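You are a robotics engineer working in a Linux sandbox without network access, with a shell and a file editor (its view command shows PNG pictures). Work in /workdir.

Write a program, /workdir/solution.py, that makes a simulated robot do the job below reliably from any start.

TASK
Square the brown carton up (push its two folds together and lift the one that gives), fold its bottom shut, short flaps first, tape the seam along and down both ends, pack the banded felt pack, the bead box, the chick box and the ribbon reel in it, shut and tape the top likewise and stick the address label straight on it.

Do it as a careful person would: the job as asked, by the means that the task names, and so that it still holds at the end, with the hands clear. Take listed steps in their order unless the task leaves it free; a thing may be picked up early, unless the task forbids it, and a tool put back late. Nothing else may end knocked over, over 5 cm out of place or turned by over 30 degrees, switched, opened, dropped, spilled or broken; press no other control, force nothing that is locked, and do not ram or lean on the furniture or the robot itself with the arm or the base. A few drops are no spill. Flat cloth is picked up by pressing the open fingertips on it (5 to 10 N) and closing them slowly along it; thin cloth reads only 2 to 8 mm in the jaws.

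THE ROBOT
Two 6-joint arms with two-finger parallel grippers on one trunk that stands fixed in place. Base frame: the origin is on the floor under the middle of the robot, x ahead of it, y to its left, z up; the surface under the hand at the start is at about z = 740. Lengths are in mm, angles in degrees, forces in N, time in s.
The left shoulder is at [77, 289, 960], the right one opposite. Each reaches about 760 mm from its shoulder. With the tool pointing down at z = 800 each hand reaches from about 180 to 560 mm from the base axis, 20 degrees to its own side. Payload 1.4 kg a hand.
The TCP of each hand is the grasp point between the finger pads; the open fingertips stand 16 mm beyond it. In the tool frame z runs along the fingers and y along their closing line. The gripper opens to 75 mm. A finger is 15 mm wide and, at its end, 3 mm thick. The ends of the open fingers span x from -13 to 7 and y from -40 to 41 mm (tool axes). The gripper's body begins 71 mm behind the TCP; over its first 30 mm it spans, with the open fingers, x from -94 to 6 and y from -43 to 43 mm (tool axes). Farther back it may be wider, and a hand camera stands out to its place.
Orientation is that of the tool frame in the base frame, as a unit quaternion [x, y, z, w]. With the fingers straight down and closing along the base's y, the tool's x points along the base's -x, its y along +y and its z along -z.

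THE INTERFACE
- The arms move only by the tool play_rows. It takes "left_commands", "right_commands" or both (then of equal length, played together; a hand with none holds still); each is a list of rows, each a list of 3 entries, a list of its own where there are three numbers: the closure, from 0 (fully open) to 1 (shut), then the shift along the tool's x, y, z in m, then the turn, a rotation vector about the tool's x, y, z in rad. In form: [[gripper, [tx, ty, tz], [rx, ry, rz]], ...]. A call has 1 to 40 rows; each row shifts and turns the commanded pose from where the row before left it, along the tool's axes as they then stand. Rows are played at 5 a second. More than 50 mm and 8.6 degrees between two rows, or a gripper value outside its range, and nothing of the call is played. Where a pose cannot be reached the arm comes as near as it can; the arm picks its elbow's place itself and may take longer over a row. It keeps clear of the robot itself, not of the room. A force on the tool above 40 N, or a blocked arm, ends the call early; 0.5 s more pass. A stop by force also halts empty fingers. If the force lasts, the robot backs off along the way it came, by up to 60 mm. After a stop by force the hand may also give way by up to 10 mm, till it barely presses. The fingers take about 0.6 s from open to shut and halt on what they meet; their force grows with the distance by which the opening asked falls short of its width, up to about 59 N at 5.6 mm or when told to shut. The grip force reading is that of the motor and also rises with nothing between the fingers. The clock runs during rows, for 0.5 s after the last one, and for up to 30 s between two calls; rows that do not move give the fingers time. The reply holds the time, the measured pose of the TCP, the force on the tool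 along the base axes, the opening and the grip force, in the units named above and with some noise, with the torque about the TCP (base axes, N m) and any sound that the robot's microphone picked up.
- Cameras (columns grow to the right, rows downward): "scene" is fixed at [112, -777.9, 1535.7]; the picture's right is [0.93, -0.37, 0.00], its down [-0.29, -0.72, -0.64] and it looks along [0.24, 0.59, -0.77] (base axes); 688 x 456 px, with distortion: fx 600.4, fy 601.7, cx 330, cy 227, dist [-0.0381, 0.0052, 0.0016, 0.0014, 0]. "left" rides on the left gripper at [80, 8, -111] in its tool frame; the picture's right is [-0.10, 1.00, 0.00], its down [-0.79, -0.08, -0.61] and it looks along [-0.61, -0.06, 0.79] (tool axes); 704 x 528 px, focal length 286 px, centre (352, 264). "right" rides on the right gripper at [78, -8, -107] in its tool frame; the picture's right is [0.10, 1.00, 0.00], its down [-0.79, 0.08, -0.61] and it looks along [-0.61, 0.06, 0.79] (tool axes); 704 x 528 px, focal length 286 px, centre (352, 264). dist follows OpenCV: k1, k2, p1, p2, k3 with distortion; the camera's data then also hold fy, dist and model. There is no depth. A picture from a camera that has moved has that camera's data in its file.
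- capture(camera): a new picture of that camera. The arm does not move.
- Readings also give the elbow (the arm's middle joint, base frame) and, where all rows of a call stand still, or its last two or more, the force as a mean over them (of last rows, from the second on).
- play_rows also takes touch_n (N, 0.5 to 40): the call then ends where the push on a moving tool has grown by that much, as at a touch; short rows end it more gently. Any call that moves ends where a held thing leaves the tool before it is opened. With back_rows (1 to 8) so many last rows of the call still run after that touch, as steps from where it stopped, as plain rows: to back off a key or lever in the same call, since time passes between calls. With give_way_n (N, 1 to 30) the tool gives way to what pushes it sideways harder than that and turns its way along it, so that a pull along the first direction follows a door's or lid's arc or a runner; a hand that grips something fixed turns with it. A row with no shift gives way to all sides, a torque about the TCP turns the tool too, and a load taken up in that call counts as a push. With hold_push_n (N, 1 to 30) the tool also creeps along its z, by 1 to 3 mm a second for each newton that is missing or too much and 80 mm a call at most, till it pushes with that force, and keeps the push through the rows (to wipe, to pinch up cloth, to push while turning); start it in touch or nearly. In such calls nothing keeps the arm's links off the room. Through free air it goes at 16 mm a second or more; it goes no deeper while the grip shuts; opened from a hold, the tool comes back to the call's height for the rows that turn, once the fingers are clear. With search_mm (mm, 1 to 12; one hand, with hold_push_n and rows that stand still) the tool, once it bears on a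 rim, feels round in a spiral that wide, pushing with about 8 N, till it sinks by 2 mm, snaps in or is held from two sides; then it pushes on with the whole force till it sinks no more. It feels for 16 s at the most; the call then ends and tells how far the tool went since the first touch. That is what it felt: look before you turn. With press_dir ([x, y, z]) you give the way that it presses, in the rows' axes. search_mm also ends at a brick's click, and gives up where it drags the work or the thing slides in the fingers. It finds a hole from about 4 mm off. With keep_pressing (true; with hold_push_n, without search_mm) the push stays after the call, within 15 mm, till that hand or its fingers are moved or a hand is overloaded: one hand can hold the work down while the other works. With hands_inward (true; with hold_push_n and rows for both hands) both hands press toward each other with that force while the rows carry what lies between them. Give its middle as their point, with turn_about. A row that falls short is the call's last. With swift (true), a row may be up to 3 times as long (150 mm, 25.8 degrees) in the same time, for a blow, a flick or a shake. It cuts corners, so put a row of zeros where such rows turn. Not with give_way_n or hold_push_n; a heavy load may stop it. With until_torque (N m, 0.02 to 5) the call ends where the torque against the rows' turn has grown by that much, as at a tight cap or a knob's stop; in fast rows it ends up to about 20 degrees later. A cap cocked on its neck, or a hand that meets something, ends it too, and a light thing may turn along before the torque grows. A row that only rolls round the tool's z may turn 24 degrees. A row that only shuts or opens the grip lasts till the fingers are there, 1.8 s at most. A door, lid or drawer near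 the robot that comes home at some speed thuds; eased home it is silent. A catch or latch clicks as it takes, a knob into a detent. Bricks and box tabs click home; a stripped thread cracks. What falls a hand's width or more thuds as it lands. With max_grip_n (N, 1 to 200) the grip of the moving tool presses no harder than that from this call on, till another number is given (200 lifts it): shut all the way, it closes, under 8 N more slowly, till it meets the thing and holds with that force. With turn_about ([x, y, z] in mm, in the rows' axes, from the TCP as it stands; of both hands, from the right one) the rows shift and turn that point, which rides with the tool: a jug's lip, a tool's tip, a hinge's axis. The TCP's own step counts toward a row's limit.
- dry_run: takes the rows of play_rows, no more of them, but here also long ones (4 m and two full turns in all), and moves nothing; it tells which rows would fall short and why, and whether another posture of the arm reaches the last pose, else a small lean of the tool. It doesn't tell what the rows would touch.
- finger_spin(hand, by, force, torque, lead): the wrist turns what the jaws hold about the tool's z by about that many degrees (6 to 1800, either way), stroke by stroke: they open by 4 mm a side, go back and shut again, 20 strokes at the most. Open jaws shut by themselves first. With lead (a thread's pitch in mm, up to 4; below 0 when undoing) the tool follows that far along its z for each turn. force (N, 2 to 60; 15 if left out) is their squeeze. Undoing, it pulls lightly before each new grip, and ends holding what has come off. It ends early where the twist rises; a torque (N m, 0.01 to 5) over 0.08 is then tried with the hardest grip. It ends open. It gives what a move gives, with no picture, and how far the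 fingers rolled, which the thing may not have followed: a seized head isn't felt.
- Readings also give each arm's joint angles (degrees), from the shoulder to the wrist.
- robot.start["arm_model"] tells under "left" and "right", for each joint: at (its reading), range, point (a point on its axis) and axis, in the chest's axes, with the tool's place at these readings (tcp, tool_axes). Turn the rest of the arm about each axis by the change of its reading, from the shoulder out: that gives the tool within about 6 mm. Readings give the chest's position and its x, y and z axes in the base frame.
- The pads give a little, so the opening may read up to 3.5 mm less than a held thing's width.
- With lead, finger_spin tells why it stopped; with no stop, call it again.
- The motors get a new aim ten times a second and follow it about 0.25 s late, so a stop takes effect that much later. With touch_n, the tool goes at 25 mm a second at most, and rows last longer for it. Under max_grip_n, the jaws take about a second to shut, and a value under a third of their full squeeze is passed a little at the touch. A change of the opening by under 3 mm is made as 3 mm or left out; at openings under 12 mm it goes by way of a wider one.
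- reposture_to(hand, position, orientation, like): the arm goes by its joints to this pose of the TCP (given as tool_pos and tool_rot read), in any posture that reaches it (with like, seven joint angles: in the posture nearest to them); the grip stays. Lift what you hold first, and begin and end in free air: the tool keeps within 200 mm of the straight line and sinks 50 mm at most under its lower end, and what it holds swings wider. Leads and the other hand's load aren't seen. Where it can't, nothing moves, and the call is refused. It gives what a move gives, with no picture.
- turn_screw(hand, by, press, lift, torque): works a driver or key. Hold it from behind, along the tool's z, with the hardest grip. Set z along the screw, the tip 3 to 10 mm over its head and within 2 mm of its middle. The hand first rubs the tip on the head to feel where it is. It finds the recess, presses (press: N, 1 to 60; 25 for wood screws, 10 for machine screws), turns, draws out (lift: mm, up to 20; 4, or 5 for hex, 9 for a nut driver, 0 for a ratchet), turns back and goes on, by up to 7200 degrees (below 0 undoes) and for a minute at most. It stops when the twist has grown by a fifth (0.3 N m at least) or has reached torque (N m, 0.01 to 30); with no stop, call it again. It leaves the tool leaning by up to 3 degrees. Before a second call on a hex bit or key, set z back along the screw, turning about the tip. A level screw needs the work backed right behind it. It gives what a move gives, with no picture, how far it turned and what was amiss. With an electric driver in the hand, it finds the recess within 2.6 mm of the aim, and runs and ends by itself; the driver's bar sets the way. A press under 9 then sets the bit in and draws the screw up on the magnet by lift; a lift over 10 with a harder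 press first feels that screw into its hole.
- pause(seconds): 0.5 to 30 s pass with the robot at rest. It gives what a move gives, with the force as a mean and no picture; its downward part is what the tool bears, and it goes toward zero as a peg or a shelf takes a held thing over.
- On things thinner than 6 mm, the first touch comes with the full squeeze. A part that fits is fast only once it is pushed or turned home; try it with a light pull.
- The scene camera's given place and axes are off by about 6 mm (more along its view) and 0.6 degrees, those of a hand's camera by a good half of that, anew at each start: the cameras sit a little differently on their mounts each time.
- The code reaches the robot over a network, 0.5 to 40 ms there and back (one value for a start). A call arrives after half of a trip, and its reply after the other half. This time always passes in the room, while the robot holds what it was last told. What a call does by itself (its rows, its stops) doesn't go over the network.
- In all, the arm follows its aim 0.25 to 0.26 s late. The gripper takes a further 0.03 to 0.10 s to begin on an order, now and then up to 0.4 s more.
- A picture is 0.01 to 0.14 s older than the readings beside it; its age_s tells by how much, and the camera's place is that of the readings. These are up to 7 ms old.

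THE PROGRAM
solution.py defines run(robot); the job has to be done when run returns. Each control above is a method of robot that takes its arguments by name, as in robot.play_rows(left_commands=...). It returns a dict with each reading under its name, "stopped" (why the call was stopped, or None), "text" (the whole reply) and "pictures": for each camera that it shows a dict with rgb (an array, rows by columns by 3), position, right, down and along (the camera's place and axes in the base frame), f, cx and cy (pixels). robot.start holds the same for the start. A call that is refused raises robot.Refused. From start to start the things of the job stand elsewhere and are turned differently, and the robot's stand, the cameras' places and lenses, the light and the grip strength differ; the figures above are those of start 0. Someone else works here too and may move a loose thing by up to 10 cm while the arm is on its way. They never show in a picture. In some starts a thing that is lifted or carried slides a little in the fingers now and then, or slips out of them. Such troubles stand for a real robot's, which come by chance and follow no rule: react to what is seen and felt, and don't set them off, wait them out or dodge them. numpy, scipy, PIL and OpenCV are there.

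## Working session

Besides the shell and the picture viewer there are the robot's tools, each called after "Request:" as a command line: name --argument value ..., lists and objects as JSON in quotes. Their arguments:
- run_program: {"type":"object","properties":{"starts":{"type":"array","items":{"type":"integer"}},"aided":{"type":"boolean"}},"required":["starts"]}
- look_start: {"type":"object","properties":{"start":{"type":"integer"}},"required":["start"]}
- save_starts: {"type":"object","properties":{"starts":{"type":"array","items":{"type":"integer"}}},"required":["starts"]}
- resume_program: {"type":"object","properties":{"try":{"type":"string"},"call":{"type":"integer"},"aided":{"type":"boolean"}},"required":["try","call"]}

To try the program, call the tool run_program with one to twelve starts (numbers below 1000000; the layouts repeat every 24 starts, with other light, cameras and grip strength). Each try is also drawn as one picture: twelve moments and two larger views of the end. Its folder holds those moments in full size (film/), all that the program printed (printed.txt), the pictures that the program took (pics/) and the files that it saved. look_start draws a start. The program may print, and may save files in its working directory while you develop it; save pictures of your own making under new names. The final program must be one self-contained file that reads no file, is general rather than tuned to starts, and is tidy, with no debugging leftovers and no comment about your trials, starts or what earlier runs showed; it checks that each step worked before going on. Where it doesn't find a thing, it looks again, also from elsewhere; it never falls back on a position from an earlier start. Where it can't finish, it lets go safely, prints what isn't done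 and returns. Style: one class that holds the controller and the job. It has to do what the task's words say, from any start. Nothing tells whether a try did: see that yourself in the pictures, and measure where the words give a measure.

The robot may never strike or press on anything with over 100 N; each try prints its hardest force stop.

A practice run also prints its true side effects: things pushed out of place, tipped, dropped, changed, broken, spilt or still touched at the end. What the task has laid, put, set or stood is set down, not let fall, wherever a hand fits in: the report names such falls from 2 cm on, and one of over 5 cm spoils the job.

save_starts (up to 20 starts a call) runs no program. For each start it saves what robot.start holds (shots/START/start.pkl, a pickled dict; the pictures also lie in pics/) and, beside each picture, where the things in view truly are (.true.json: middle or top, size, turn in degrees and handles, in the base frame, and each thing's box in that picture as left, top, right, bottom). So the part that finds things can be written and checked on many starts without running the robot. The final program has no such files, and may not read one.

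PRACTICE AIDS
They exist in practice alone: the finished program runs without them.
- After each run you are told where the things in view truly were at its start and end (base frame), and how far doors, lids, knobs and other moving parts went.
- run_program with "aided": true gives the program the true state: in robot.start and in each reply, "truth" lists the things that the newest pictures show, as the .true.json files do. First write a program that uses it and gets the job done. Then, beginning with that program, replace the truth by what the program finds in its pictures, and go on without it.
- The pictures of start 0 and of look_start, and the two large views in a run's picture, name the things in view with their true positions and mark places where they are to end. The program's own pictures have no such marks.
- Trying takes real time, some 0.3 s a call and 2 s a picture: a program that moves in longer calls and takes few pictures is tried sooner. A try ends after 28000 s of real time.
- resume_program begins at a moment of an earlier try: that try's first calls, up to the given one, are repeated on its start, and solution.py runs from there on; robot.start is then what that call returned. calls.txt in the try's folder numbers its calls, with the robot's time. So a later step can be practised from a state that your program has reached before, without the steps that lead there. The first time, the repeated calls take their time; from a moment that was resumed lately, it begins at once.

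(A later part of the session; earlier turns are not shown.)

View /workdir/runs/128_start40/i.png

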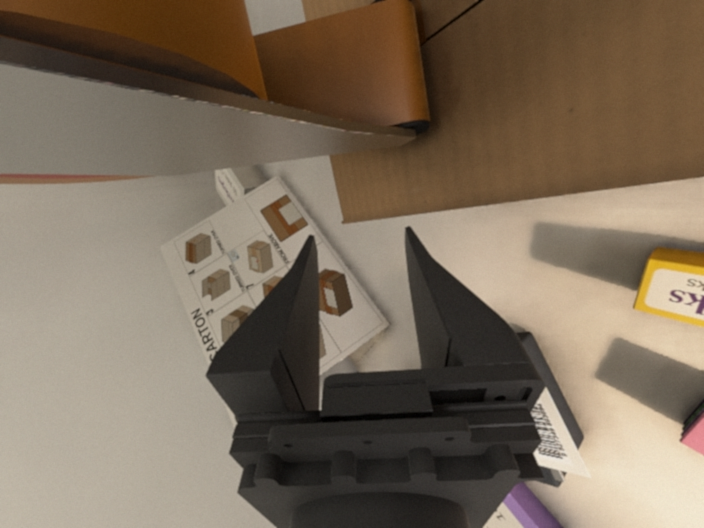

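```bash
cd /workdir; cat src/38_room.py; sed -n 1,285p src/35_look.py | grep -n "def " ; python3 /tmp/seam.py 127; python3 tp.py 127 40 264 300
```

```text
    # ------------------------------------------------------------------ making room

    def ashore(self, block):
        """How far a level block stays from the table's near and left edges; beyond them, zero."""
        return max(((spots(block)[:, :2] - self.corner) * vec(1, -1)).min(), 0)

    def gap(self, names, zones):
        """How far some things stay from some zones."""
        return min(block_gaps(spots(block), zones).min() for name in names for block in bulk(name, self.places[name]).values())

    def work_zones(self, work):
        """Where the opened carton stands while it is shut, is turned over, and stands while it is packed."""
        return [patch((*work, WORK_AZIMUTH), -135, 135, 100), patch((*work, 0), -125, 115, 95), patch(PACKING, -125, 125, 95)]

    def flat_zones(self, goal):
        """Where the flat carton and the fingers go as it is drawn to a place, squared there and taken to be shut."""
        start, squared = self.places["flat carton"], vec(*goal[:2] + SLIDE * heading(goal[2])[:2], goal[2])
        return ([patch(between(start, goal, share), -110, 260, 124) for share in np.linspace(0.1, 1, 6)] + [patch(goal, -145, 290, 25)]
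                + [patch(place, -115, 115, 120) for place in np.linspace(squared, (*self.work, WORK_AZIMUTH - 180), 4)[:3]])

    def choose_work(self, best):
        """The place near the best one for both hands at which the carton has the most room while it is shut."""

        def dislike(work):
            zones = self.work_zones(work)
            return (np.linalg.norm((work - best) / vec(12, 30)) ** 2 + np.maximum(25 - self.gap(["feeder"], zones), 0) / 3
                    + (self.ashore(patch((*work, WORK_AZIMUTH), -100, 100, 65)) == 0) * (450 - work[0]) / 5
                    + sum(self.gap([name], zones) < 0 for name in GOODS if name in self.blocks))

        self.work = min(best + np.column_stack(combinations((-10, 0, 10), range(-45, 31, 15))), key=dislike)

    def awkwardness(self, goal):
        """How ill a place suits the squaring: for the arms' reach, the table's edge and the things that are in the way."""
        steps = [(2, 0, 0, 14, 0), (2, 18, 1, 0, 0), (30, 6, 0, 0, 0), (80, 4, 0, 0, 0), (105, 4, 0, 0, SLIDE)]
        ways, zones = self.squaring(on_table(goal), steps, dict.fromkeys(SIDE, 0)), self.flat_zones(goal)
        fixed = self.surroundings("table", "carton", *GOODS)
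        shortfalls = [(16 - margin(way["aims"]).min()) / 5 for way in ways.values()]
        shortfalls += [(20 - self.clearance(hand, way["q"], fixed, way["opening"]).min()) / 8 for hand, way in ways.items()]
        shortfalls += [(15 - self.gap(["feeder", "gun"], zones)) / 6, (15 - self.gap(["feeder"], [patch(goal, SLIDE - 195, 0, 124)])) / 6,
                       (370 + max(-190 - goal[1], 0) / 2 + 3 * max(goal[2] + 90, 0) - goal[0]) / 15,
                       3 * (self.ashore(patch(goal, -125, 270, 70)) == 0)]
        return (np.maximum(shortfalls, 0) ** 2).sum()

    def squaring_place(self, leeway):
        """The flat carton's own place if that is nearly as good as the best one near it, else the best one."""
        place = self.places["flat carton"]
        best = min(np.column_stack(combinations(range(350, 451, 20), range(-240, -89, 25), (-96, -90))),
                   key=lambda goal: self.awkwardness(goal) + np.linalg.norm(goal - place) / 100 + np.linalg.norm(goal - FLAT_PLACE) / 70
                   + 0.7 * sum(self.gap([name], self.flat_zones(goal)) < 10 for name in GOODS))
        near = np.linalg.norm((place - best) * vec(1, 1, 2)) < 4 * leeway
        return place if near or self.awkwardness(place) < self.awkwardness(best) + leeway else best

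    def free_places(self, name, zones, near):
        """Places for a thing that lie clear of the zones and of the other things, the roomiest and nearest first."""
        others = [footprint(block) for block in self.surroundings("table", name)]
        x, y, azimuth = combinations(np.arange(200, 620, 15), np.arange(-680, 380, 15), range(-90, 90, 30))
        points = np.column_stack([x, y, 0 * x + TABLE])[:, None] + spots((0 * Z, np.eye(3), GOODS[name])) @ np.swapaxes(turn(Z, azimuth), 1, 2)
        room = block_gaps(points, others).min(1)
        free = block_gaps(points, others + zones).min(1) > 20
        dislike = np.maximum(55 - room, 0) / 8 + np.hypot(x - near[0], y - near[1]) / 60
        for index in np.flatnonzero(free)[np.argsort(dislike[free])]:
            place = vec(x[index], y[index], azimuth[index])
            if self.ashore(bulk(name, place)[name]) > 14:
                yield place

    def tidy(self, zones):
        for name in sorted(GOODS, key=lambda name: self.places[name][1]):
            self.achieve(f"move the {name} out of the way", lambda: self.move_thing(
                name, chain(self.free_places(name, zones, STORE), self.free_places(name, [], STORE))), lambda: self.gap([name], zones) >= 8)

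    def plan_drag(self, poses, arms, push=7, above=50):
        """Ways on which both hands press on a face, far apart, and draw it along; a function gives its middle and axes."""
        steps = [(0, above, 0), (0, 4, 0), *[(share, 0, push) for share in (0, 0.33, 0.67, 1)], (1, 4, 0), (1, above, 0)]
        tools, blocks, choices = ATTITUDES[ATTITUDES[:, 2, 2] < -cos(30)], self.surroundings("carton", "table"), []
        for arm in arms:
            arm = arm * np.sign((poses(0.33)[1] @ arm)[1])
            with suppress(Trouble):
                choices.append(self.plan_both("draw the carton", {hand: dict(point=TIP, opening=0, touching=True, knots=[
                    press_knot(poses(share)[0] + poses(share)[1] @ (height * Z + SIDE[hand] * arm), Z, force, blocks, tools)
                    for share, height, force in steps]) for hand in SIDE}))
                choices[-1]["left"]["cost"] += (200 - np.linalg.norm(arm)) / 4
        return min(choices, key=lambda ways: sum(way["cost"] for way in ways.values()), default={"left": None})

    def draw_flat(self, goal):
        def place(share):
            start = self.places["flat carton"]
            return between(start, goal, share * 45 / max(abs(goal[2] - start[2]), 45))

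        def face(share):
            origin, axes = on_table(place(share))
            return origin + axes @ vec(HALF_WIDTH, 0, 7), axes

        self.follow(self.approach("flat carton", lambda: self.plan_drag(face, DRAG_ARMS)), range(1, 8))
        self.note("flat carton", place(1))
        self.locate("flat carton")

    def make_room(self):
        """Move the goods that are in the way, and draw the flat carton to where the hands can square it."""
        self.choose_work(WORK)
        for leeway in (2.5, 2.5, 3, 4, 6, 8):
            goal = self.squaring_place(leeway)
            self.tidy(self.work_zones(self.work) + self.flat_zones(goal))
            if goal is self.places["flat carton"]:
                return
            self.draw_flat(goal)
        raise Trouble("the flat carton doesn't come to where it has room")
4:    def view(self, hand):
14:    def from_above(self, views, masks, height):
24:    def search(self, views, name):
42:    def fit(self, views, models, slack, gates=GATES, hints=()):
56:        def misses(state, chosen, side=0):
61:        def residuals(state):
83:    def match(self, views, colour, blocks):
96:    def best_fit(self, views, model, shifts, slack=0 * SLACK):
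107:    def find(self, views, name):
120:    def right_way_round(self, views, place):
126:        def darkness(place):
133:    def note(self, name, place):
137:    def expect(self, box, upper, lower, skew=0.0):
143:    def model(self, name):
146:    def adopt(self, name, arguments):
155:    def recall(self, box, bends):
165:    def corners(self, name):
170:    def overview(self, target, hands=SIDE, slant=1.0):
189:    def glance(self, name, hands):
202:    def stays(self, name, hand, q):
211:    def find_opened(self, views, model):
217:    def spot(self, views, name):
226:    def locate(self, name):
249:    def on_top(self, views):
255:    def tour(self, scatter=0.0):
267:    def survey(self, views):
24 203 B r.r......r.... rrrrrr x [-90 -51 -26 2 30 61 86] z [56 57 58 58 59] y [1 -1 -2 -0 2] Fx [0.5 0.9 1.2 1.4 1.6] Fz [-4.9 -3.9 -4.2 -4.8]
24 512 T Sr.......r.r.. rrrrrr x [-90 -51 -27 1 32 59 84] z [57 57 58 59 60] y [-1 -3 -0 -2 3] Fx [0.5 1.0 2.5 1.6 3.8] Fz [-3.6 -4.0 -1.8 -5.1]
29 192 B rrr........... r..Srr x [-89 -46 -23 6 35 64 88] z [56 57 57 57 58] y [0 -3 -1 -1 0] Fx [0.3 0.6 0.8 1.1 2.6] Fz [-4.5 -4.2 -4.5 -4.5]
29 265 B .r.r.......r.. rrrrrr x [-90 -51 -27 2 31 63 83] z [56 57 57 57 58] y [0 -2 -1 0 -0] Fx [0.5 1.2 1.6 3.0 3.2] Fz [-3.7 -3.2 -3.3 -2.2]
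30 272 B rrr......r.r.. rrrrrr x [-89 -51 -25 2 34 61 86] z [58 59 59 59 59] y [-0 -2 -0 -0 2] Fx [0.5 0.7 1.6 1.4 3.4] Fz [-4.1 -4.2 -3.2 -4.3]
30 647 T Srr......r.r.. ...Srr x [-87 -49 -26 6 34 60 86] z [59 60 60 60 60] y [2 -2 -3 -1 2] Fx [0.5 1.9 2.7 3.1 3.9] Fz [-3.9 -1.4 -2.1 -3.1]
30 779 T S.r......r.r.. rrrrrr x [-90 -55 -29 3 33 62 86] z [58 59 60 59 61] y [1 -1 -4 2 0] Fx [0.2 1.5 0.7 0.4 2.3] Fz [-3.6 -0.9 -4.8 -3.8]
31 217 B rr.r.......r.. rrrrrr x [-88 -49 -21 5 36 66 89] z [56 57 57 58 58] y [-1 -2 -1 -2 0] Fx [0.5 0.4 1.1 1.0 1.8] Fz [-3.4 -3.7 -3.0 -3.9]
31 540 T rr......r..r.. rrrrrr x [-86 -51 -26 5 32 61 88] z [55 56 57 57 58] y [1 -1 -1 -2 1] Fx [0.6 1.2 2.2 3.4 4.3] Fz [-4.4 -3.7 -2.3 -3.5]
33 183 B rr......r..r.. rrrrrr x [-84 -45 -20 10 39 68 92] z [57 58 58 58 58] y [0 -1 -2 -0 -1] Fx [0.9 1.2 1.5 1.7 2.8] Fz [-4.0 -3.1 -4.1 -3.8]
33 478 T rrr........... rrrrrr x [-89 -52 -25 2 33 61 89] z [54 55 55 56 57] y [1 -3 -2 1 2] Fx [1.1 1.9 3.0 2.9 4.2] Fz [-2.9 -2.1 -2.9 -4.9]
35 227 B rr.......r..r. rrrrrr x [-89 -52 -25 3 34 62 86] z [59 59 59 60 61] y [-3 -1 -1 -0 2] Fx [0.6 1.3 2.2 2.0 3.1] Fz [-3.5 -3.3 -3.3 -4.1]
35 517 T Sr......r..r.. rrrrrr x [-90 -53 -27 1 31 60 85] z [59 59 59 60 62] y [-0 -2 -0 -1 0] Fx [0.7 1.2 2.6 3.3 4.0] Fz [-4.1 -3.8 -2.5 -3.0]
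37 193 B rr.......r.... rrrrrr x [-90 -53 -25 -0 34 60 86] z [55 56 56 56 57] y [-0 -1 -1 0 1] Fx [0.6 1.1 2.4 2.1 4.0] Fz [-4.2 -3.9 -2.7 -4.2]
37 490 T S.r......r.r.. rrrrrr x [-89 -52 -26 3 33 62 87] z [58 58 59 59 60] y [-0 -1 -2 0 2] Fx [0.8 1.6 2.3 2.4 2.5] Fz [-3.2 -2.0 -3.1 -3.5]
37 557 T S.r......r.r.. rrrrrr x [-90 -56 -26 -0 30 60 83] z [58 59 59 59 60] y [1 -2 -2 -1 1] Fx [0.8 1.2 2.4 2.5 3.0] Fz [-3.1 -3.0 -2.2 -3.1]
38 224 B rr......r..... rrrrrr x [-91 -54 -27 0 32 60 85] z [57 58 58 58 59] y [0 -1 -1 0 0] Fx [0.6 0.9 1.4 1.4 2.9] Fz [-5.0 -4.6 -4.7 -4.7]
38 521 T rr.......r.r.. rrrrrr x [-87 -51 -24 3 36 63 88] z [56 57 58 59 59] y [-0 -2 -1 -1 0] Fx [0.4 0.7 1.7 0.8 2.1] Fz [-4.4 -4.1 -2.9 -4.8]
40 270 B rr.......r.... ..Srrr x [-88 -53 -28 2 30 59 83] z [58 60 60 61 61] y [-1 -3 -2 -1 2] Fx [0.3 0.7 0.9 0.7 1.9] Fz [-3.6 -3.4 -3.8 -4.6]
40 345 B r.r........r.. rrrrrr x [-89 -52 -28 4 34 59 84] z [59 60 61 62 62] y [-1 -2 -1 -0 0] Fx [0.2 0.5 0.2 -0.2 1.5] Fz [-3.9 -4.0 -4.8 -4.4]
40 432 B rr.......r.r.. rrrrrr x [-89 -53 -29 1 30 58 84] z [58 59 60 60 61] y [-1 -2 -2 1 1] Fx [0.4 0.8 0.8 1.2 3.1] Fz [-4.8 -4.4 -5.0 -4.5]
41 237 B rrr.....r..... rrrrrr x [-89 -47 -23 7 36 66 89] z [58 58 58 57 57] y [-1 -0 -1 0 2] Fx [0.5 1.0 1.0 0.8 0.2] Fz [-4.5 -4.1 -4.5 -5.0]
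41 558 T Sr.......r.r.. rrrrrr x [-87 -49 -21 8 37 66 90] z [56 56 56 57 56] y [-0 1 -0 -3 1] Fx [0.6 1.2 2.5 2.5 2.0] Fz [-4.2 -3.1 -0.8 -3.0]
76 179 B rr.......r.r.. rrrrrr x [-87 -48 -24 5 34 64 87] z [58 58 58 59 61] y [-1 -1 -1 -1 -0] Fx [0.9 1.6 2.5 3.9 4.4] Fz [-3.5 -2.7 -2.7 -2.6]
76 472 T Sr.......r.... rr..rr x [-89 -52 -29 0 -0 2 32] z [57 57 58 61 62] y [-0 -2 -1 -1 -2] Fx [0.8 2.0 0.6 0.5 2.3] Fz [-3.7 -2.4 1.3 1.0]
80 217 B rr.......r.r.. rrrrrr x [-85 -50 -20 6 37 67 86] z [56 56 56 56 55] y [-1 -1 -0 -0 -1] Fx [0.5 0.6 1.2 2.1 2.2] Fz [-3.2 -3.7 -3.1 -2.3]
80 540 T rr.r.........r rrrrrr x [-88 -47 -22 7 37 64 88] z [55 55 56 56 55] y [0 -0 -1 -3 -0] Fx [0.6 0.8 2.4 2.3 2.4] Fz [-3.8 -3.0 -1.1 -3.4]
264 503 roller [-105 1 61] tau-3 lean0 F [-1 -0 3] m47 L [11 -1 47] [-2 0 -15] w21.8  
265 504 roller [-104 1 60] tau-3 lean0 F [-0 -1 -0] m48 L [11 -1 47] [-2 0 -15] w21.8 rip 
266 505 roller [-100 1 59] tau-4 lean0 F [0 -1 -3] m49 L [11 -0 47] [-2 0 -15] w21.8  
267 507 roller [-88 -1 58] tau-4 lean0 F [1 -1 -4] m50 L [11 -1 47] [-2 0 -15] w21.8  
268 510 roller [-88 -1 58] tau-4 lean-0 F [1 -0 -4] m50 L [57 0 105] [1 -0 1] w21.8  
269 513 roller [-88 -1 58] tau-4 lean-0 F [1 -0 -4] m50 L [408 -323 177] [0 1 1] w21.8  
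270 515 roller [-53 -3 60] tau-11 lean-1 F [0 0 -4] m51 L [409 -323 177] [0 1 1] w21.8  
271 517 roller [-28 -2 60] tau-22 lean-0 F [1 1 -3] m44 L [409 -323 177] [0 1 1] w21.8  
272 519 roller [2 -1 61] tau-32 lean-0 F [1 1 -4] m40 L [409 -323 177] [0 1 1] w21.8 snap, rip 
273 521 roller [30 2 61] tau-42 lean0 F [1 -0 -5] m38 L [409 -323 177] [0 1 1] w21.8 rip 
274 523 roller [59 1 61] tau-50 lean-0 F [2 0 -3] m39 L [409 -323 176] [0 1 1] w21.8 rip 
275 525 roller [83 2 62] tau-53 lean0 F [2 0 -4] m41 L [409 -323 176] [0 1 1] w21.8 rip 
276 528 roller [83 2 62] tau-53 lean0 F [2 0 -4] m41 L [1 -54 94] [0 0 0] w21.8  
277 532 roller [83 1 61] tau-53 lean0 F [2 0 -4] m41 L [-3 -58 45] [2 -0 -13] w21.8  
278 533 roller [93 0 62] tau-53 lean-1 F [3 1 -3] m40 L [-2 -58 45] [2 -0 -13] w21.8  
279 534 roller [99 -0 63] tau-53 lean-1 F [3 1 -0] m38 L [-2 -58 45] [2 -0 -13] w21.8 rip 
280 535 roller [115 -1 61] tau-52 lean-1 F [2 1 3] m35 L [-2 -58 45] [2 -0 -13] w21.8  
281 536 roller [123 2 47] tau-52 lean0 F [1 -0 5] m32 L [-2 -58 45] [2 -0 -13] w21.8  
282 537 roller [120 1 45] tau-52 lean0 F [-2 -1 4] m31 L [-3 -58 45] [2 -0 -13] w21.8  
283 539 roller [118 -1 40] tau-52 lean-1 F [-4 -1 4] m30 L [-3 -58 45] [2 -0 -13] w21.8 rip 
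284 540 roller [119 -1 29] tau-52 lean-0 F [-4 -1 3] m29 L [-3 -58 45] [2 -0 -13] w21.8  
285 541 roller [119 -1 15] tau-52 lean-0 F [-4 -1 4] m29 L [-3 -58 45] [2 -0 -13] w21.8  
286 542 roller [119 -1 -0] tau-52 lean-0 F [-4 -1 4] m29 L [-3 -58 45] [2 -0 -13] w21.8  
287 543 roller [120 1 -3] tau-44 lean1 F [-2 -1 4] m36 L [-3 -58 45] [2 -0 -13] w21.8  
288 545 roller [121 0 -2] tau-37 lean-0 F [-3 -1 3] m38 L [-3 -58 45] [2 -0 -13] w21.8 snap 
289 547 roller [135 1 -4] tau-39 lean-0 F [-0 -1 4] m41 L [-3 -58 45] [2 -0 -13] w21.8  
290 548 roller [165 -2 39] tau-40 lean-1 F [1 1 5] m35 L [-3 -58 45] [2 -0 -13] w21.8  
291 551 roller [165 -2 39] tau-40 lean-1 F [1 1 5] m35 L [-3 -55 87] [1 -2 1] w21.8  
292 554 roller [166 -2 39] tau-40 lean-1 F [1 1 5] m35 L [408 -320 176] [1 0 0] w21.8  
293 555 roller [165 -1 38] tau-40 lean-1 F [0 -0 4] m36 L [407 -320 176] [0 0 0] w21.8  
294 556 roller [165 -1 38] tau-40 lean-1 F [0 -0 4] m36 L [407 -320 176] [0 0 0] w21.8  
295 556 roller [166 1 36] tau-40 lean-0 F [0 -0 4] m36 L [407 -320 176] [0 0 0] w21.8  
296 557 roller [165 1 36] tau-40 lean-0 F [0 0 4] m36 L [407 -321 176] [0 0 -0] w21.8  
297 558 roller [165 1 35] tau-40 lean-0 F [1 0 4] m36 L [407 -320 176] [-0 -0 -0] w21.8  
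298 567 roller [-471 127 -44] tau-78 lean-89 F [1 1 4] m15 L [407 -320 176] [-0 -0 -0] w21.8  
299 569 roller [-477 123 -86] tau-101 lean-91 F [0 0 -1] m15 L [407 -320 176] [0 -0 -0] w21.8  
300 570 roller [-474 125 -92] tau-95 lean-91 F [-0 -0 -0] m15 L [407 -320 176] [0 -0 -0] w47.7  
```

```bash
cd /workdir; cat > solution.py <<'E'
import sys; sys.path.insert(0,'/workdir')
from x3 import *
@guarded
def run(robot):
    g=Dev(robot,None,at=(127,270,40)); g.attempt=1
    lane=pickle.load(open('/workdir/st/lane40.pk','rb')); c,B=lane['box']
    def r(s,t,p):
        g.roll(lane,s,ON_TOP,t,-Z,p,mm=8); g.say(s,t,p,'at',f1(B.T@(g.pose('right',None,g.gun_in_hand[0])[0]-c)),g.reading['heard'])
    I=[look(g,'left',c+B@vec(-80,0,50),170,None,-Z-.3*B[:,0]+1.2*B[:,1],g.surroundings())['rgb'][...,::-1]]
    cv2.imwrite('i.png',np.hstack(I))
    r(-55,-12,12); r(-42,-15,12); r(-30,-20,12)
E
./fk.sh 2>&1 | tail -8
```

```text
273 521.9 -55 -12 12 at [-23.6 63.7 -3.9] None
274 523.0 -42 -15 12 at [-11.4 69.2 -7.5] None
275 524.3 -30 -20 12 at [-2.1 73.9 -11.6] None
```

Request:
resume_program --try "127_start40" --call 270 --aided true

```text
start 40: the program ran to its end; ended at 526 s after 5 calls; force stops 0; side effects: post gun is still touched; picture: runs/129_start40/film.png
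truly, at the start (base frame, mm): brown carton middle [491.0, -267.0, 742.0], turned -20.0 degrees; banded felt pack middle [532.0, 167.0, 753.0], turned -68.0 degrees; brown carton inside top [477.0, -307.0, 818.0], turned -20.0 degrees; bead box middle [384.0, -63.0, 754.0], turned 158.0 degrees; chick box middle [454.0, 33.0, 757.0], turned -11.0 degrees; ribbon reel middle [377.0, 174.0, 752.0], turned 122.0 degrees; address label middle [656.0, 50.0, 815.0], turned -117.0 degrees; brown carton left bottom flap middle [430.0, -333.0, 748.0], turned to 0.0 degrees (shut 90.0, open 0.0); brown carton left wall middle [458.0, -256.0, 748.0], turned to 2.0 degrees (shut 90.0, open 0.0); brown carton front bottom flap middle [462.0, -349.0, 742.0], turned to 0.0 degrees (shut 90.0, open 0.0); brown carton left top flap middle [485.0, -178.0, 748.0], turned to 0.0 degrees (shut 90.0, open 0.0); brown carton front top flap middle [520.0, -186.0, 742.0], turned to 0.0 degrees (shut 90.0, open 0.0); brown carton back bottom flap middle [603.0, -399.0, 751.0], turned to 0.0 degrees (shut 90.0, open 0.0); brown carton back wall middle [632.0, -318.0, 751.0], turned to 178.0 degrees (shut 90.0, open 0.0); brown carton back top flap middle [661.0, -236.0, 751.0], turned to 0.0 degrees (shut 90.0, open 0.0)
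truly, at the end (base frame, mm): banded felt pack middle [532.0, 167.0, 753.0], turned -68.0 degrees; brown carton inside top [392.0, -109.0, 906.0], turned -47.0 degrees; bead box middle [354.0, 102.0, 754.0], turned 1.0 degrees; chick box middle [474.0, 61.0, 757.0], turned -60.0 degrees; ribbon reel middle [377.0, 174.0, 752.0], turned 122.0 degrees; address label middle [656.0, 50.0, 815.0], turned -117.0 degrees; brown carton back bottom flap middle [425.0, -88.0, 912.0], turned to 90.4 degrees (shut 90.0, open 0.0); brown carton front bottom flap middle [364.0, -135.0, 912.0], turned to 90.2 degrees (shut 90.0, open 0.0); red tape gun middle [422.0, -126.0, 1076.0], turned -40.0 degrees; brown carton left bottom flap middle [344.0, -58.0, 908.0], turned to 90.3 degrees (shut 90.0, open 0.0); brown carton back wall middle [453.0, -62.0, 864.0], turned to 92.5 degrees (shut 90.0, open 0.0); brown carton right wall middle [470.0, -194.0, 864.0], turned to 87.5 degrees (shut 90.0, open 0.0); brown carton left wall middle [319.0, -29.0, 864.0], turned to 87.5 degrees (shut 90.0, open 0.0); brown carton back top flap middle [453.0, -62.0, 778.0], turned to 0.9 degrees (shut 90.0, open 0.0); brown carton left top flap middle [319.0, -29.0, 781.0], turned to 0.2 degrees (shut 90.0, open 0.0); label feeder middle [680.0, 38.0, 777.0], turned -117.0 degrees
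truly, parts that move: brown carton left bottom flap turns from 90 (shut) to 0 (open) degrees: 0 at the start, 0 to 90.3 on the way, 90.3 at the end; brown carton left wall turns from 90 (shut) to 0 (open) degrees: 2 at the start, 2 to 87.5 on the way, 87.5 at the end; brown carton front bottom flap turns from 90 (shut) to 0 (open) degrees: 0 at the start, 0 to 90.3 on the way, 90.2 at the end; brown carton left top flap turns from 90 (shut) to 0 (open) degrees: 0 at the start, 0 to 0.2 on the way, 0.2 at the end; brown carton front top flap turns from 90 (shut) to 0 (open) degrees: 0 at the start, 0 to 2 on the way, 2 at the end; brown carton back bottom flap turns from 90 (shut) to 0 (open) degrees: 0 at the start, 0 to 90.4 on the way, 90.4 at the end; brown carton back wall turns from 90 (shut) to 0 (open) degrees: 178 at the start, 92.5 to 178 on the way, 92.5 at the end; brown carton back top flap turns from 90 (shut) to 0 (open) degrees: 0 at the start, 0 to 1.4 on the way, 0.9 at the end
```

```bash
cd /workdir; cat runs/129_start40/log.txt | tail; cat x3.py | head -120
```

```text
273 523.4 -55 -12 12 at [-52.4 -0.8 57.3] None
274 524.5 -42 -15 12 at [-49.3 -0.2 57.4] None
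275 525.8 -30 -20 12 at [-32.8 -0.1 57.6] None
from dev import *
def rep(g,W):
    for h,w in W.items():
        R=g.pose(h,w['q'])[1]; print('  ',h,'cost %.1f'%w['cost'],'margin %.0f'%margin(w['aims']).min(),'z',f2(R[0,:,2]),f2(R[-1,:,2]),'x',f2(R[0,:,0]),f2(R[-1,:,0]),'steps',f0(angle_between(R[1:],R[:-1])))
def errs(g,W,k): return ' '.join(f0(g.pose(h,None,TIP)[0]-g.pose(h,W[h]['q'][k],TIP)[0])+f1(g.push(h,TIP)) for h in W)
def stand(x,y,az,z=864): return A(x,y,z),frame(Z,-heading(az))
def carry(g,start,goal,roll,ends,fine=True):
    t=time.time(); W=g.plan_carry(start,goal,roll,ends); rep(g,W); print('plan %.1f s'%(time.time()-t))
    g.arrive(W,g.surroundings()+[whole_carton(start,ends)]); n=len(W['left']['q'])
    for ks in ([[1,2]]+[[k] for k in range(3,n-2)]+[[n-2,n-1]] if fine else [list(range(1,n))]):
        g.follow(W,ks,mm=10,deg=3.5); c,B=g.true_box(); print(*[f0(B.T@(g.pose(h,None,TIP)[0]-c)) for h in SIDE],errs(g,W,ks[-1]),end=''); g.show()
def why(g,hand,knots,point,opening,beside=None,touching=False,rigid=False):
    "which knots have no pose, and the best margins"
    able=True
    for i,k in enumerate(knots):
        q=g.solve(hand,k['place'],k['axes'],point).reshape(-1,6); room=np.minimum(margin(q),margin(g.loaded(hand,q,k.get('force',0*Z),point))); room=np.where(np.isfinite(k.get('dislike',0)+room),room,-99)
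        ok=room>1.5; gap=np.full(len(q),-99.); ag=gap.copy()
        if ok.any():
            gap[ok]=g.clearance(hand,q[ok],k['blocks'],opening,touching)
            if beside is not None: ag[ok]=g.arms_gap(hand,q[ok],beside['q'][i] if isinstance(beside,dict) else beside,opening)
        fin=(gap>0)&((ag>ARMS_APART) if beside is not None else True); able=able&fin if rigid else fin
        print('   knot',i,'reach',ok.sum(),'free',(gap>0).sum(),'apart',fin.sum(),'rigid',able.sum(),'margin %.0f gap %.0f arms %.0f'%(room.max(),gap.max(),ag[gap>0].max() if (gap>0).any() else -99),f0(q[room.argmax()]))
def explain(g):
    "make plan print why it fails"
    old=g.plan
    def plan(hand,knots,point,opening,beside=None,rigid=False,touching=False):
        w=old(hand,knots,point,opening,beside,rigid,touching)
        if w is None: print(' no way',hand); why(g,hand,knots,point,opening,beside,touching,rigid)
        return w
    g.plan=plan
def fold(g,box,names,steps,others,mock=False,fine=True,watch=30,w=30,along={},back=True):
    "steps: (deg, r, force, rise)"
    K={h:[hook_knot(box,names[h],d,r,f,g.surroundings()+open_carton(box,others),w,along.get(h,0),up) for d,r,f,up in steps] for h in names}
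    t=time.time(); W=g.plan_both('fold',{h:dict(knots=K[h],point=TIP,opening=w,touching=True) for h in SIDE}) if len(names)==2 else {h:g.plan_one(h,'fold',K[h],TIP,w,touching=True) for h in names}
    W={h:W[h] for h in SIDE if h in W}; rep(g,W); print('plan %.1f s'%(time.time()-t))
    g.arrive(W,g.surroundings()+open_carton(box,{**{n:0 for n in FLAPS},**others})); n=len(steps)
    for ks in ([[k] for k in range(1,n)] if fine else [list(range(1,n))]):
        g.follow(W,ks); k=ks[-1]; print(steps[k][0],errs(g,W,k),end=''); c,B=g.show()
        if not mock and (np.linalg.norm(c-box[0])>watch or abs(B[:,0]@box[1][:,1])>.25): return False
    return True
SHORT={'left':'left','right':'right'}; LONG={'left':'far','right':'near'}
def press(g,box,names,steps,others,mock=False,watch=30,w=0):
    "steps: (deg, r, force)"
    K={h:[fold_knot(box,names[h],d,r,f,.25,g.surroundings()+open_carton(box,{**others,**{n:max(d,0) for n in names.values()}})) for d,r,f in steps] for h in names}
    t=time.time(); W=g.plan_both('fold',{h:dict(knots=K[h],point=TIP,opening=w,touching=True) for h in SIDE})
    W={h:W[h] for h in SIDE if h in W}; rep(g,W); print('plan %.1f s'%(time.time()-t))
    g.arrive(W,g.surroundings()+open_carton(box,{**{n:0 for n in FLAPS},**others})); n=len(steps)
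    for k in g.track(W,range(1,n)):
        print(steps[k][0],errs(g,W,k),end=''); c,B=g.show()
        if not mock and (np.linalg.norm(c-box[0])>watch or abs(B[:,0]@box[1][:,1])>.25): return None
    return W
def look(g,hand,target,dist=260,name=None,dirs=None,blocks=None):
    cam=A(80,0,-111); view=apply(ATTITUDES,unit(A(-.12,0,1)))
    w=g.plan_one(hand,'look',[dict(place=target-dist*view,axes=ATTITUDES,blocks=blocks or g.surroundings(),dislike=0 if dirs is None else 30*(1-view@unit(dirs)))],cam,g.opening[hand])
    g.travel({hand:w['q'][0]},blocks=blocks); return g.snap(hand,name)
def cross(b): return upright(b[0],b[1][:,[1,0,2]])
def lie(g,name=None,crosswise=False):
    "truth of a lying carton in lying() axes"
    c,B=g.show(name); z=B[:,2]*np.sign(B[0,2]); y=B[:,0 if crosswise else 1]; y=-y*np.sign(y[2]); return c,np.column_stack([np.cross(y,z),y,z])
def loud(g):
    old=g.arrive
    def arrive(W,*a):
        if all('cost' in w for w in W.values()): rep(g,W)
        old(W,*a)
    g.arrive=arrive
def inspect(g,name='i'):
    "dev: pictures of both ends and the top of the carton"
    c,B=g.box; x=B[:,0]; I=[]
    for i,(hand,t,d,dist) in enumerate((('right',c+x*113,-x-.75*Z,210),('left',c-x*113,x-.9*Z,200),('left',c+48*Z,-Z-.1*Y,230))):
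        try:
            g.park(OTHER[hand]); I.append(look(g,hand,t,dist,name+str(i),d)['rgb'][...,::-1])
        except Trouble as e: print('inspect',e)
    if INRUN and I: cv2.imwrite(name+'.png',np.hstack(I))
def log_roll(g,hook=None):
    old=g.roll
    def roll(lane,along,height,tilt,*a,**k):
        if hook: hook(old,lane,along,height,tilt,a,k)
        m=old(lane,along,height,tilt,*a,**k); c,B=lane['box']; p=g.pose('right',None,g.gun_in_hand[0])[0]
        g.say('%4d %3d %3d'%(along,height,tilt),'at',f1(B.T@(p-c)),'F',f1(lane['force']),'sh',f0(lane['shift']),g.reading['heard']); return m
    g.roll=roll
```

View /workdir/runs/129_start40/i.png

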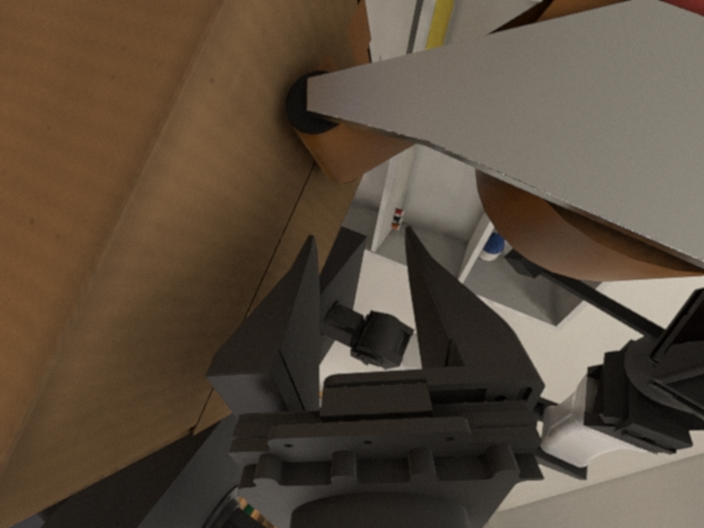

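```bash
cd /workdir; cat > solution.py <<'E'
import sys; sys.path.insert(0,'/workdir')
from x3 import *
@guarded
def run(robot):
    g=Dev(robot,None,at=(127,270,40)); g.attempt=1
    lane=pickle.load(open('/workdir/st/lane40.pk','rb')); c,B=lane['box']
    def r(s,t,p):
        g.roll(lane,s,ON_TOP,t,-Z,p,mm=8); g.say(s,t,p,'at',f1(B.T@(g.pose('right',None,g.gun_in_hand[0])[0]-c)),g.reading['heard'])
    for s,t in ((-70,-8),(-85,-5),(-98,-3),(-85,-3),(-70,-6),(-55,-12),(-25,-22),(5,-32),(35,-42)): r(s,t,8)
    I=[look(g,'left',c+B@vec(-70,0,50),170,None,-Z+.6*B[:,1],g.surroundings())['rgb'][...,::-1]]
    cv2.imwrite('i.png',np.hstack(I))
E
./fk.sh 2>&1 | tail -3
```

```text
277 524.6 -25 -22 8 at [-11.9 37.6 18.6] None
278 526.7 5 -32 8 at [13.3 31.4 21.5] None
279 528.8 35 -42 8 at [43.6 17.2 29.0] None
```

Request:
resume_program --try "127_start40" --call 270 --aided true

```text
start 40: the program ran to its end; ended at 533 s after 11 calls; force stops 0; side effects: post gun is still touched; picture: runs/130_start40/film.png
truly, at the start (base frame, mm): brown carton middle [491.0, -267.0, 742.0], turned -20.0 degrees; banded felt pack middle [532.0, 167.0, 753.0], turned -68.0 degrees; brown carton inside top [477.0, -307.0, 818.0], turned -20.0 degrees; bead box middle [384.0, -63.0, 754.0], turned 158.0 degrees; chick box middle [454.0, 33.0, 757.0], turned -11.0 degrees; ribbon reel middle [377.0, 174.0, 752.0], turned 122.0 degrees; address label middle [656.0, 50.0, 815.0], turned -117.0 degrees; brown carton left bottom flap middle [430.0, -333.0, 748.0], turned to 0.0 degrees (shut 90.0, open 0.0); brown carton left wall middle [458.0, -256.0, 748.0], turned to 2.0 degrees (shut 90.0, open 0.0); brown carton front bottom flap middle [462.0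, -349.0, 742.0], turned to 0.0 degrees (shut 90.0, open 0.0); brown carton left top flap middle [485.0, -178.0, 748.0], turned to 0.0 degrees (shut 90.0, open 0.0); brown carton front top flap middle [520.0, -186.0, 742.0], turned to 0.0 degrees (shut 90.0, open 0.0); brown carton back bottom flap middle [603.0, -399.0, 751.0], turned to 0.0 degrees (shut 90.0, open 0.0); brown carton back wall middle [632.0, -318.0, 751.0], turned to 178.0 degrees (shut 90.0, open 0.0); brown carton back top flap middle [661.0, -236.0, 751.0], turned to 0.0 degrees (shut 90.0, open 0.0)
truly, at the end (base frame, mm): banded felt pack middle [532.0, 167.0, 753.0], turned -68.0 degrees; bead box middle [354.0, 102.0, 754.0], turned 1.0 degrees; chick box middle [474.0, 61.0, 757.0], turned -60.0 degrees; ribbon reel middle [377.0, 174.0, 752.0], turned 122.0 degrees; address label middle [656.0, 50.0, 815.0], turned -117.0 degrees; red tape gun middle [339.0, -39.0, 1063.0], turned -45.0 degrees; brown carton back bottom flap middle [426.0, -87.0, 912.0], turned to 90.3 degrees (shut 90.0, open 0.0); brown carton back wall middle [454.0, -61.0, 864.0], turned to 92.5 degrees (shut 90.0, open 0.0); brown carton front bottom flap middle [365.0, -135.0, 912.0], turned to 90.4 degrees (shut 90.0, open 0.0); brown carton right wall middle [471.0, -193.0, 864.0], turned to 87.5 degrees (shut 90.0, open 0.0); brown carton left bottom flap middle [344.0, -58.0, 908.0], turned to 90.3 degrees (shut 90.0, open 0.0); brown carton back top flap middle [453.0, -62.0, 778.0], turned to 1.5 degrees (shut 90.0, open 0.0); brown carton left wall middle [320.0, -29.0, 864.0], turned to 87.5 degrees (shut 90.0, open 0.0); brown carton left top flap middle [320.0, -29.0, 781.0], turned to 0.2 degrees (shut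 90.0, open 0.0); label feeder middle [680.0, 38.0, 777.0], turned -117.0 degrees
truly, parts that move: brown carton left bottom flap turns from 90 (shut) to 0 (open) degrees: 0 at the start, 0 to 90.3 on the way, 90.3 at the end; brown carton left wall turns from 90 (shut) to 0 (open) degrees: 2 at the start, 2 to 87.5 on the way, 87.5 at the end; brown carton front bottom flap turns from 90 (shut) to 0 (open) degrees: 0 at the start, 0 to 90.4 on the way, 90.4 at the end; brown carton left top flap turns from 90 (shut) to 0 (open) degrees: 0 at the start, 0 to 0.2 on the way, 0.2 at the end; brown carton front top flap turns from 90 (shut) to 0 (open) degrees: 0 at the start, 0 to 0 on the way, 0 at the end; brown carton back bottom flap turns from 90 (shut) to 0 (open) degrees: 0 at the start, 0 to 90.4 on the way, 90.3 at the end; brown carton back wall turns from 90 (shut) to 0 (open) degrees: 178 at the start, 92.5 to 178 on the way, 92.5 at the end; brown carton back top flap turns from 90 (shut) to 0 (open) degrees: 0 at the start, 0 to 1.6 on the way, 1.5 at the end
```

```bash
cd /workdir; cat runs/130_start40/log.txt | tail -12
```

```text
271 516.2 -70 -8 8 at [-57.4 -1.0 58.9] None
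272 517.7 -85 -5 8 at [-76.6 1.5 58.3] rip
273 519.0 -98 -3 8 at [-96.5 2.2 58.0] rip
274 520.0 -85 -3 8 at [-94.4 1.3 58.5] None
275 521.3 -70 -6 8 at [-86.5 -1.0 59.1] rip
276 523.0 -55 -12 8 at [-60.9 -1.1 59.6] None
277 525.3 -25 -22 8 at [-27.4 -2.1 60.2] None
  !! 278  {'heard': 'snap, rip'}
278 527.5 5 -32 8 at [2.0 1.2 60.8] snap, rip
279 529.6 35 -42 8 at [31.4 1.4 61.2] rip
```

View /workdir/runs/130_start40/i.png

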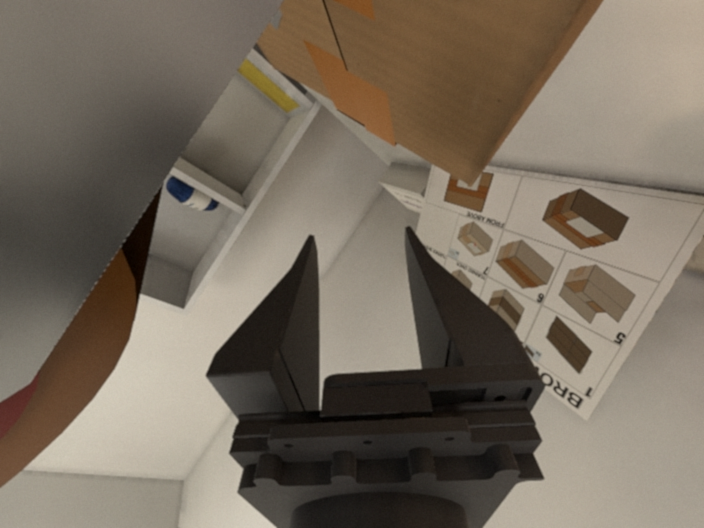

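```bash
cd /workdir; cat > solution.py <<'E'
import sys; sys.path.insert(0,'/workdir')
from x3 import *
@guarded
def run(robot):
    g=Dev(robot,None,at=(127,270,40)); g.attempt=1
    lane=pickle.load(open('/workdir/st/lane40.pk','rb')); c,B=lane['box']
    def r(s,t,p,y):
        lane['shift'][1]=y; g.roll(lane,s,ON_TOP,t,-Z,p,mm=8); g.say(s,t,p,y,'at',f1(B.T@(g.pose('right',None,g.gun_in_hand[0])[0]-c)),g.reading['heard'])
    for s,t,y in ((-48,-12,4),(-40,-15,5),(-25,-22,5),(5,-32,5),(35,-42,5)): r(s,t,8,y)
    I=[look(g,'left',c+B@vec(-40,0,50),200,None,-Z+.6*B[:,1],g.surroundings())['rgb'][...,::-1]]
    cv2.imwrite('i.png',np.hstack(I))
E
./fk.sh 2>&1 | tail -3
```

```text
273 518.2 -25 -22 8 5 at [-11.9 37.6 18.6] None
274 520.3 5 -32 8 5 at [13.3 31.4 21.5] None
275 522.4 35 -42 8 5 at [43.6 17.2 29.0] None
```

Request:
resume_program --try "127_start40" --call 270 --aided true

```text
start 40: the program ran to its end; ended at 526 s after 7 calls; force stops 0; side effects: post gun is still touched; picture: runs/131_start40/film.png
truly, at the start (base frame, mm): brown carton middle [491.0, -267.0, 742.0], turned -20.0 degrees; banded felt pack middle [532.0, 167.0, 753.0], turned -68.0 degrees; brown carton inside top [477.0, -307.0, 818.0], turned -20.0 degrees; bead box middle [384.0, -63.0, 754.0], turned 158.0 degrees; chick box middle [454.0, 33.0, 757.0], turned -11.0 degrees; ribbon reel middle [377.0, 174.0, 752.0], turned 122.0 degrees; address label middle [656.0, 50.0, 815.0], turned -117.0 degrees; brown carton left bottom flap middle [430.0, -333.0, 748.0], turned to 0.0 degrees (shut 90.0, open 0.0); brown carton left wall middle [458.0, -256.0, 748.0], turned to 2.0 degrees (shut 90.0, open 0.0); brown carton front bottom flap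 middle [462.0, -349.0, 742.0], turned to 0.0 degrees (shut 90.0, open 0.0); brown carton left top flap middle [485.0, -178.0, 748.0], turned to 0.0 degrees (shut 90.0, open 0.0); brown carton front top flap middle [520.0, -186.0, 742.0], turned to 0.0 degrees (shut 90.0, open 0.0); brown carton back bottom flap middle [603.0, -399.0, 751.0], turned to 0.0 degrees (shut 90.0, open 0.0); brown carton back wall middle [632.0, -318.0, 751.0], turned to 178.0 degrees (shut 90.0, open 0.0); brown carton back top flap middle [661.0, -236.0, 751.0], turned to 0.0 degrees (shut 90.0, open 0.0)
truly, at the end (base frame, mm): banded felt pack middle [532.0, 167.0, 753.0], turned -68.0 degrees; brown carton inside top [393.0, -109.0, 906.0], turned -47.0 degrees; bead box middle [354.0, 102.0, 754.0], turned 1.0 degrees; chick box middle [474.0, 61.0, 757.0], turned -60.0 degrees; ribbon reel middle [377.0, 174.0, 752.0], turned 122.0 degrees; address label middle [656.0, 50.0, 815.0], turned -117.0 degrees; brown carton back bottom flap middle [426.0, -88.0, 912.0], turned to 90.3 degrees (shut 90.0, open 0.0); red tape gun middle [335.0, -41.0, 1063.0], turned -45.0 degrees; brown carton back wall middle [454.0, -62.0, 864.0], turned to 92.5 degrees (shut 90.0, open 0.0); brown carton left bottom flap middle [344.0, -58.0, 908.0], turned to 90.3 degrees (shut 90.0, open 0.0); brown carton right bottom flap middle [446.0, -165.0, 907.0], turned to 91.2 degrees (shut 90.0, open 0.0); brown carton front bottom flap middle [364.0, -135.0, 912.0], turned to 90.4 degrees (shut 90.0, open 0.0); brown carton left wall middle [319.0, -29.0, 864.0], turned to 87.5 degrees (shut 90.0, open 0.0); brown carton right wall middle [471.0, -194.0, 864.0], turned to 87.5 degrees (shut 90.0, open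 0.0); brown carton back top flap middle [453.0, -62.0, 778.0], turned to 1.2 degrees (shut 90.0, open 0.0); brown carton left top flap middle [320.0, -29.0, 781.0], turned to 0.2 degrees (shut 90.0, open 0.0)
truly, parts that move: brown carton left bottom flap turns from 90 (shut) to 0 (open) degrees: 0 at the start, 0 to 90.3 on the way, 90.3 at the end; brown carton left wall turns from 90 (shut) to 0 (open) degrees: 2 at the start, 2 to 87.5 on the way, 87.5 at the end; brown carton front bottom flap turns from 90 (shut) to 0 (open) degrees: 0 at the start, 0 to 90.4 on the way, 90.4 at the end; brown carton left top flap turns from 90 (shut) to 0 (open) degrees: 0 at the start, 0 to 0.2 on the way, 0.2 at the end; brown carton front top flap turns from 90 (shut) to 0 (open) degrees: 0 at the start, 0 to 0 on the way, 0 at the end; brown carton back bottom flap turns from 90 (shut) to 0 (open) degrees: 0 at the start, 0 to 90.4 on the way, 90.3 at the end; brown carton back wall turns from 90 (shut) to 0 (open) degrees: 178 at the start, 92.5 to 178 on the way, 92.5 at the end; brown carton back top flap turns from 90 (shut) to 0 (open) degrees: 0 at the start, 0 to 1.3 on the way, 1.2 at the end
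```

```bash
cd /workdir; cat runs/131_start40/log.txt | tail -12
```

```text
271 515.9 -48 -12 8 4 at [-46.7 1.8 59.6] rip
272 516.8 -40 -15 8 5 at [-40.2 4.8 59.7] None
273 518.3 -25 -22 8 5 at [-30.9 6.3 60.2] rip
274 520.5 5 -32 8 5 at [3.2 4.0 60.9] rip
  !! 275  {'heard': 'rip, rip'}
275 522.7 35 -42 8 5 at [33.1 4.9 61.1] rip, rip
```

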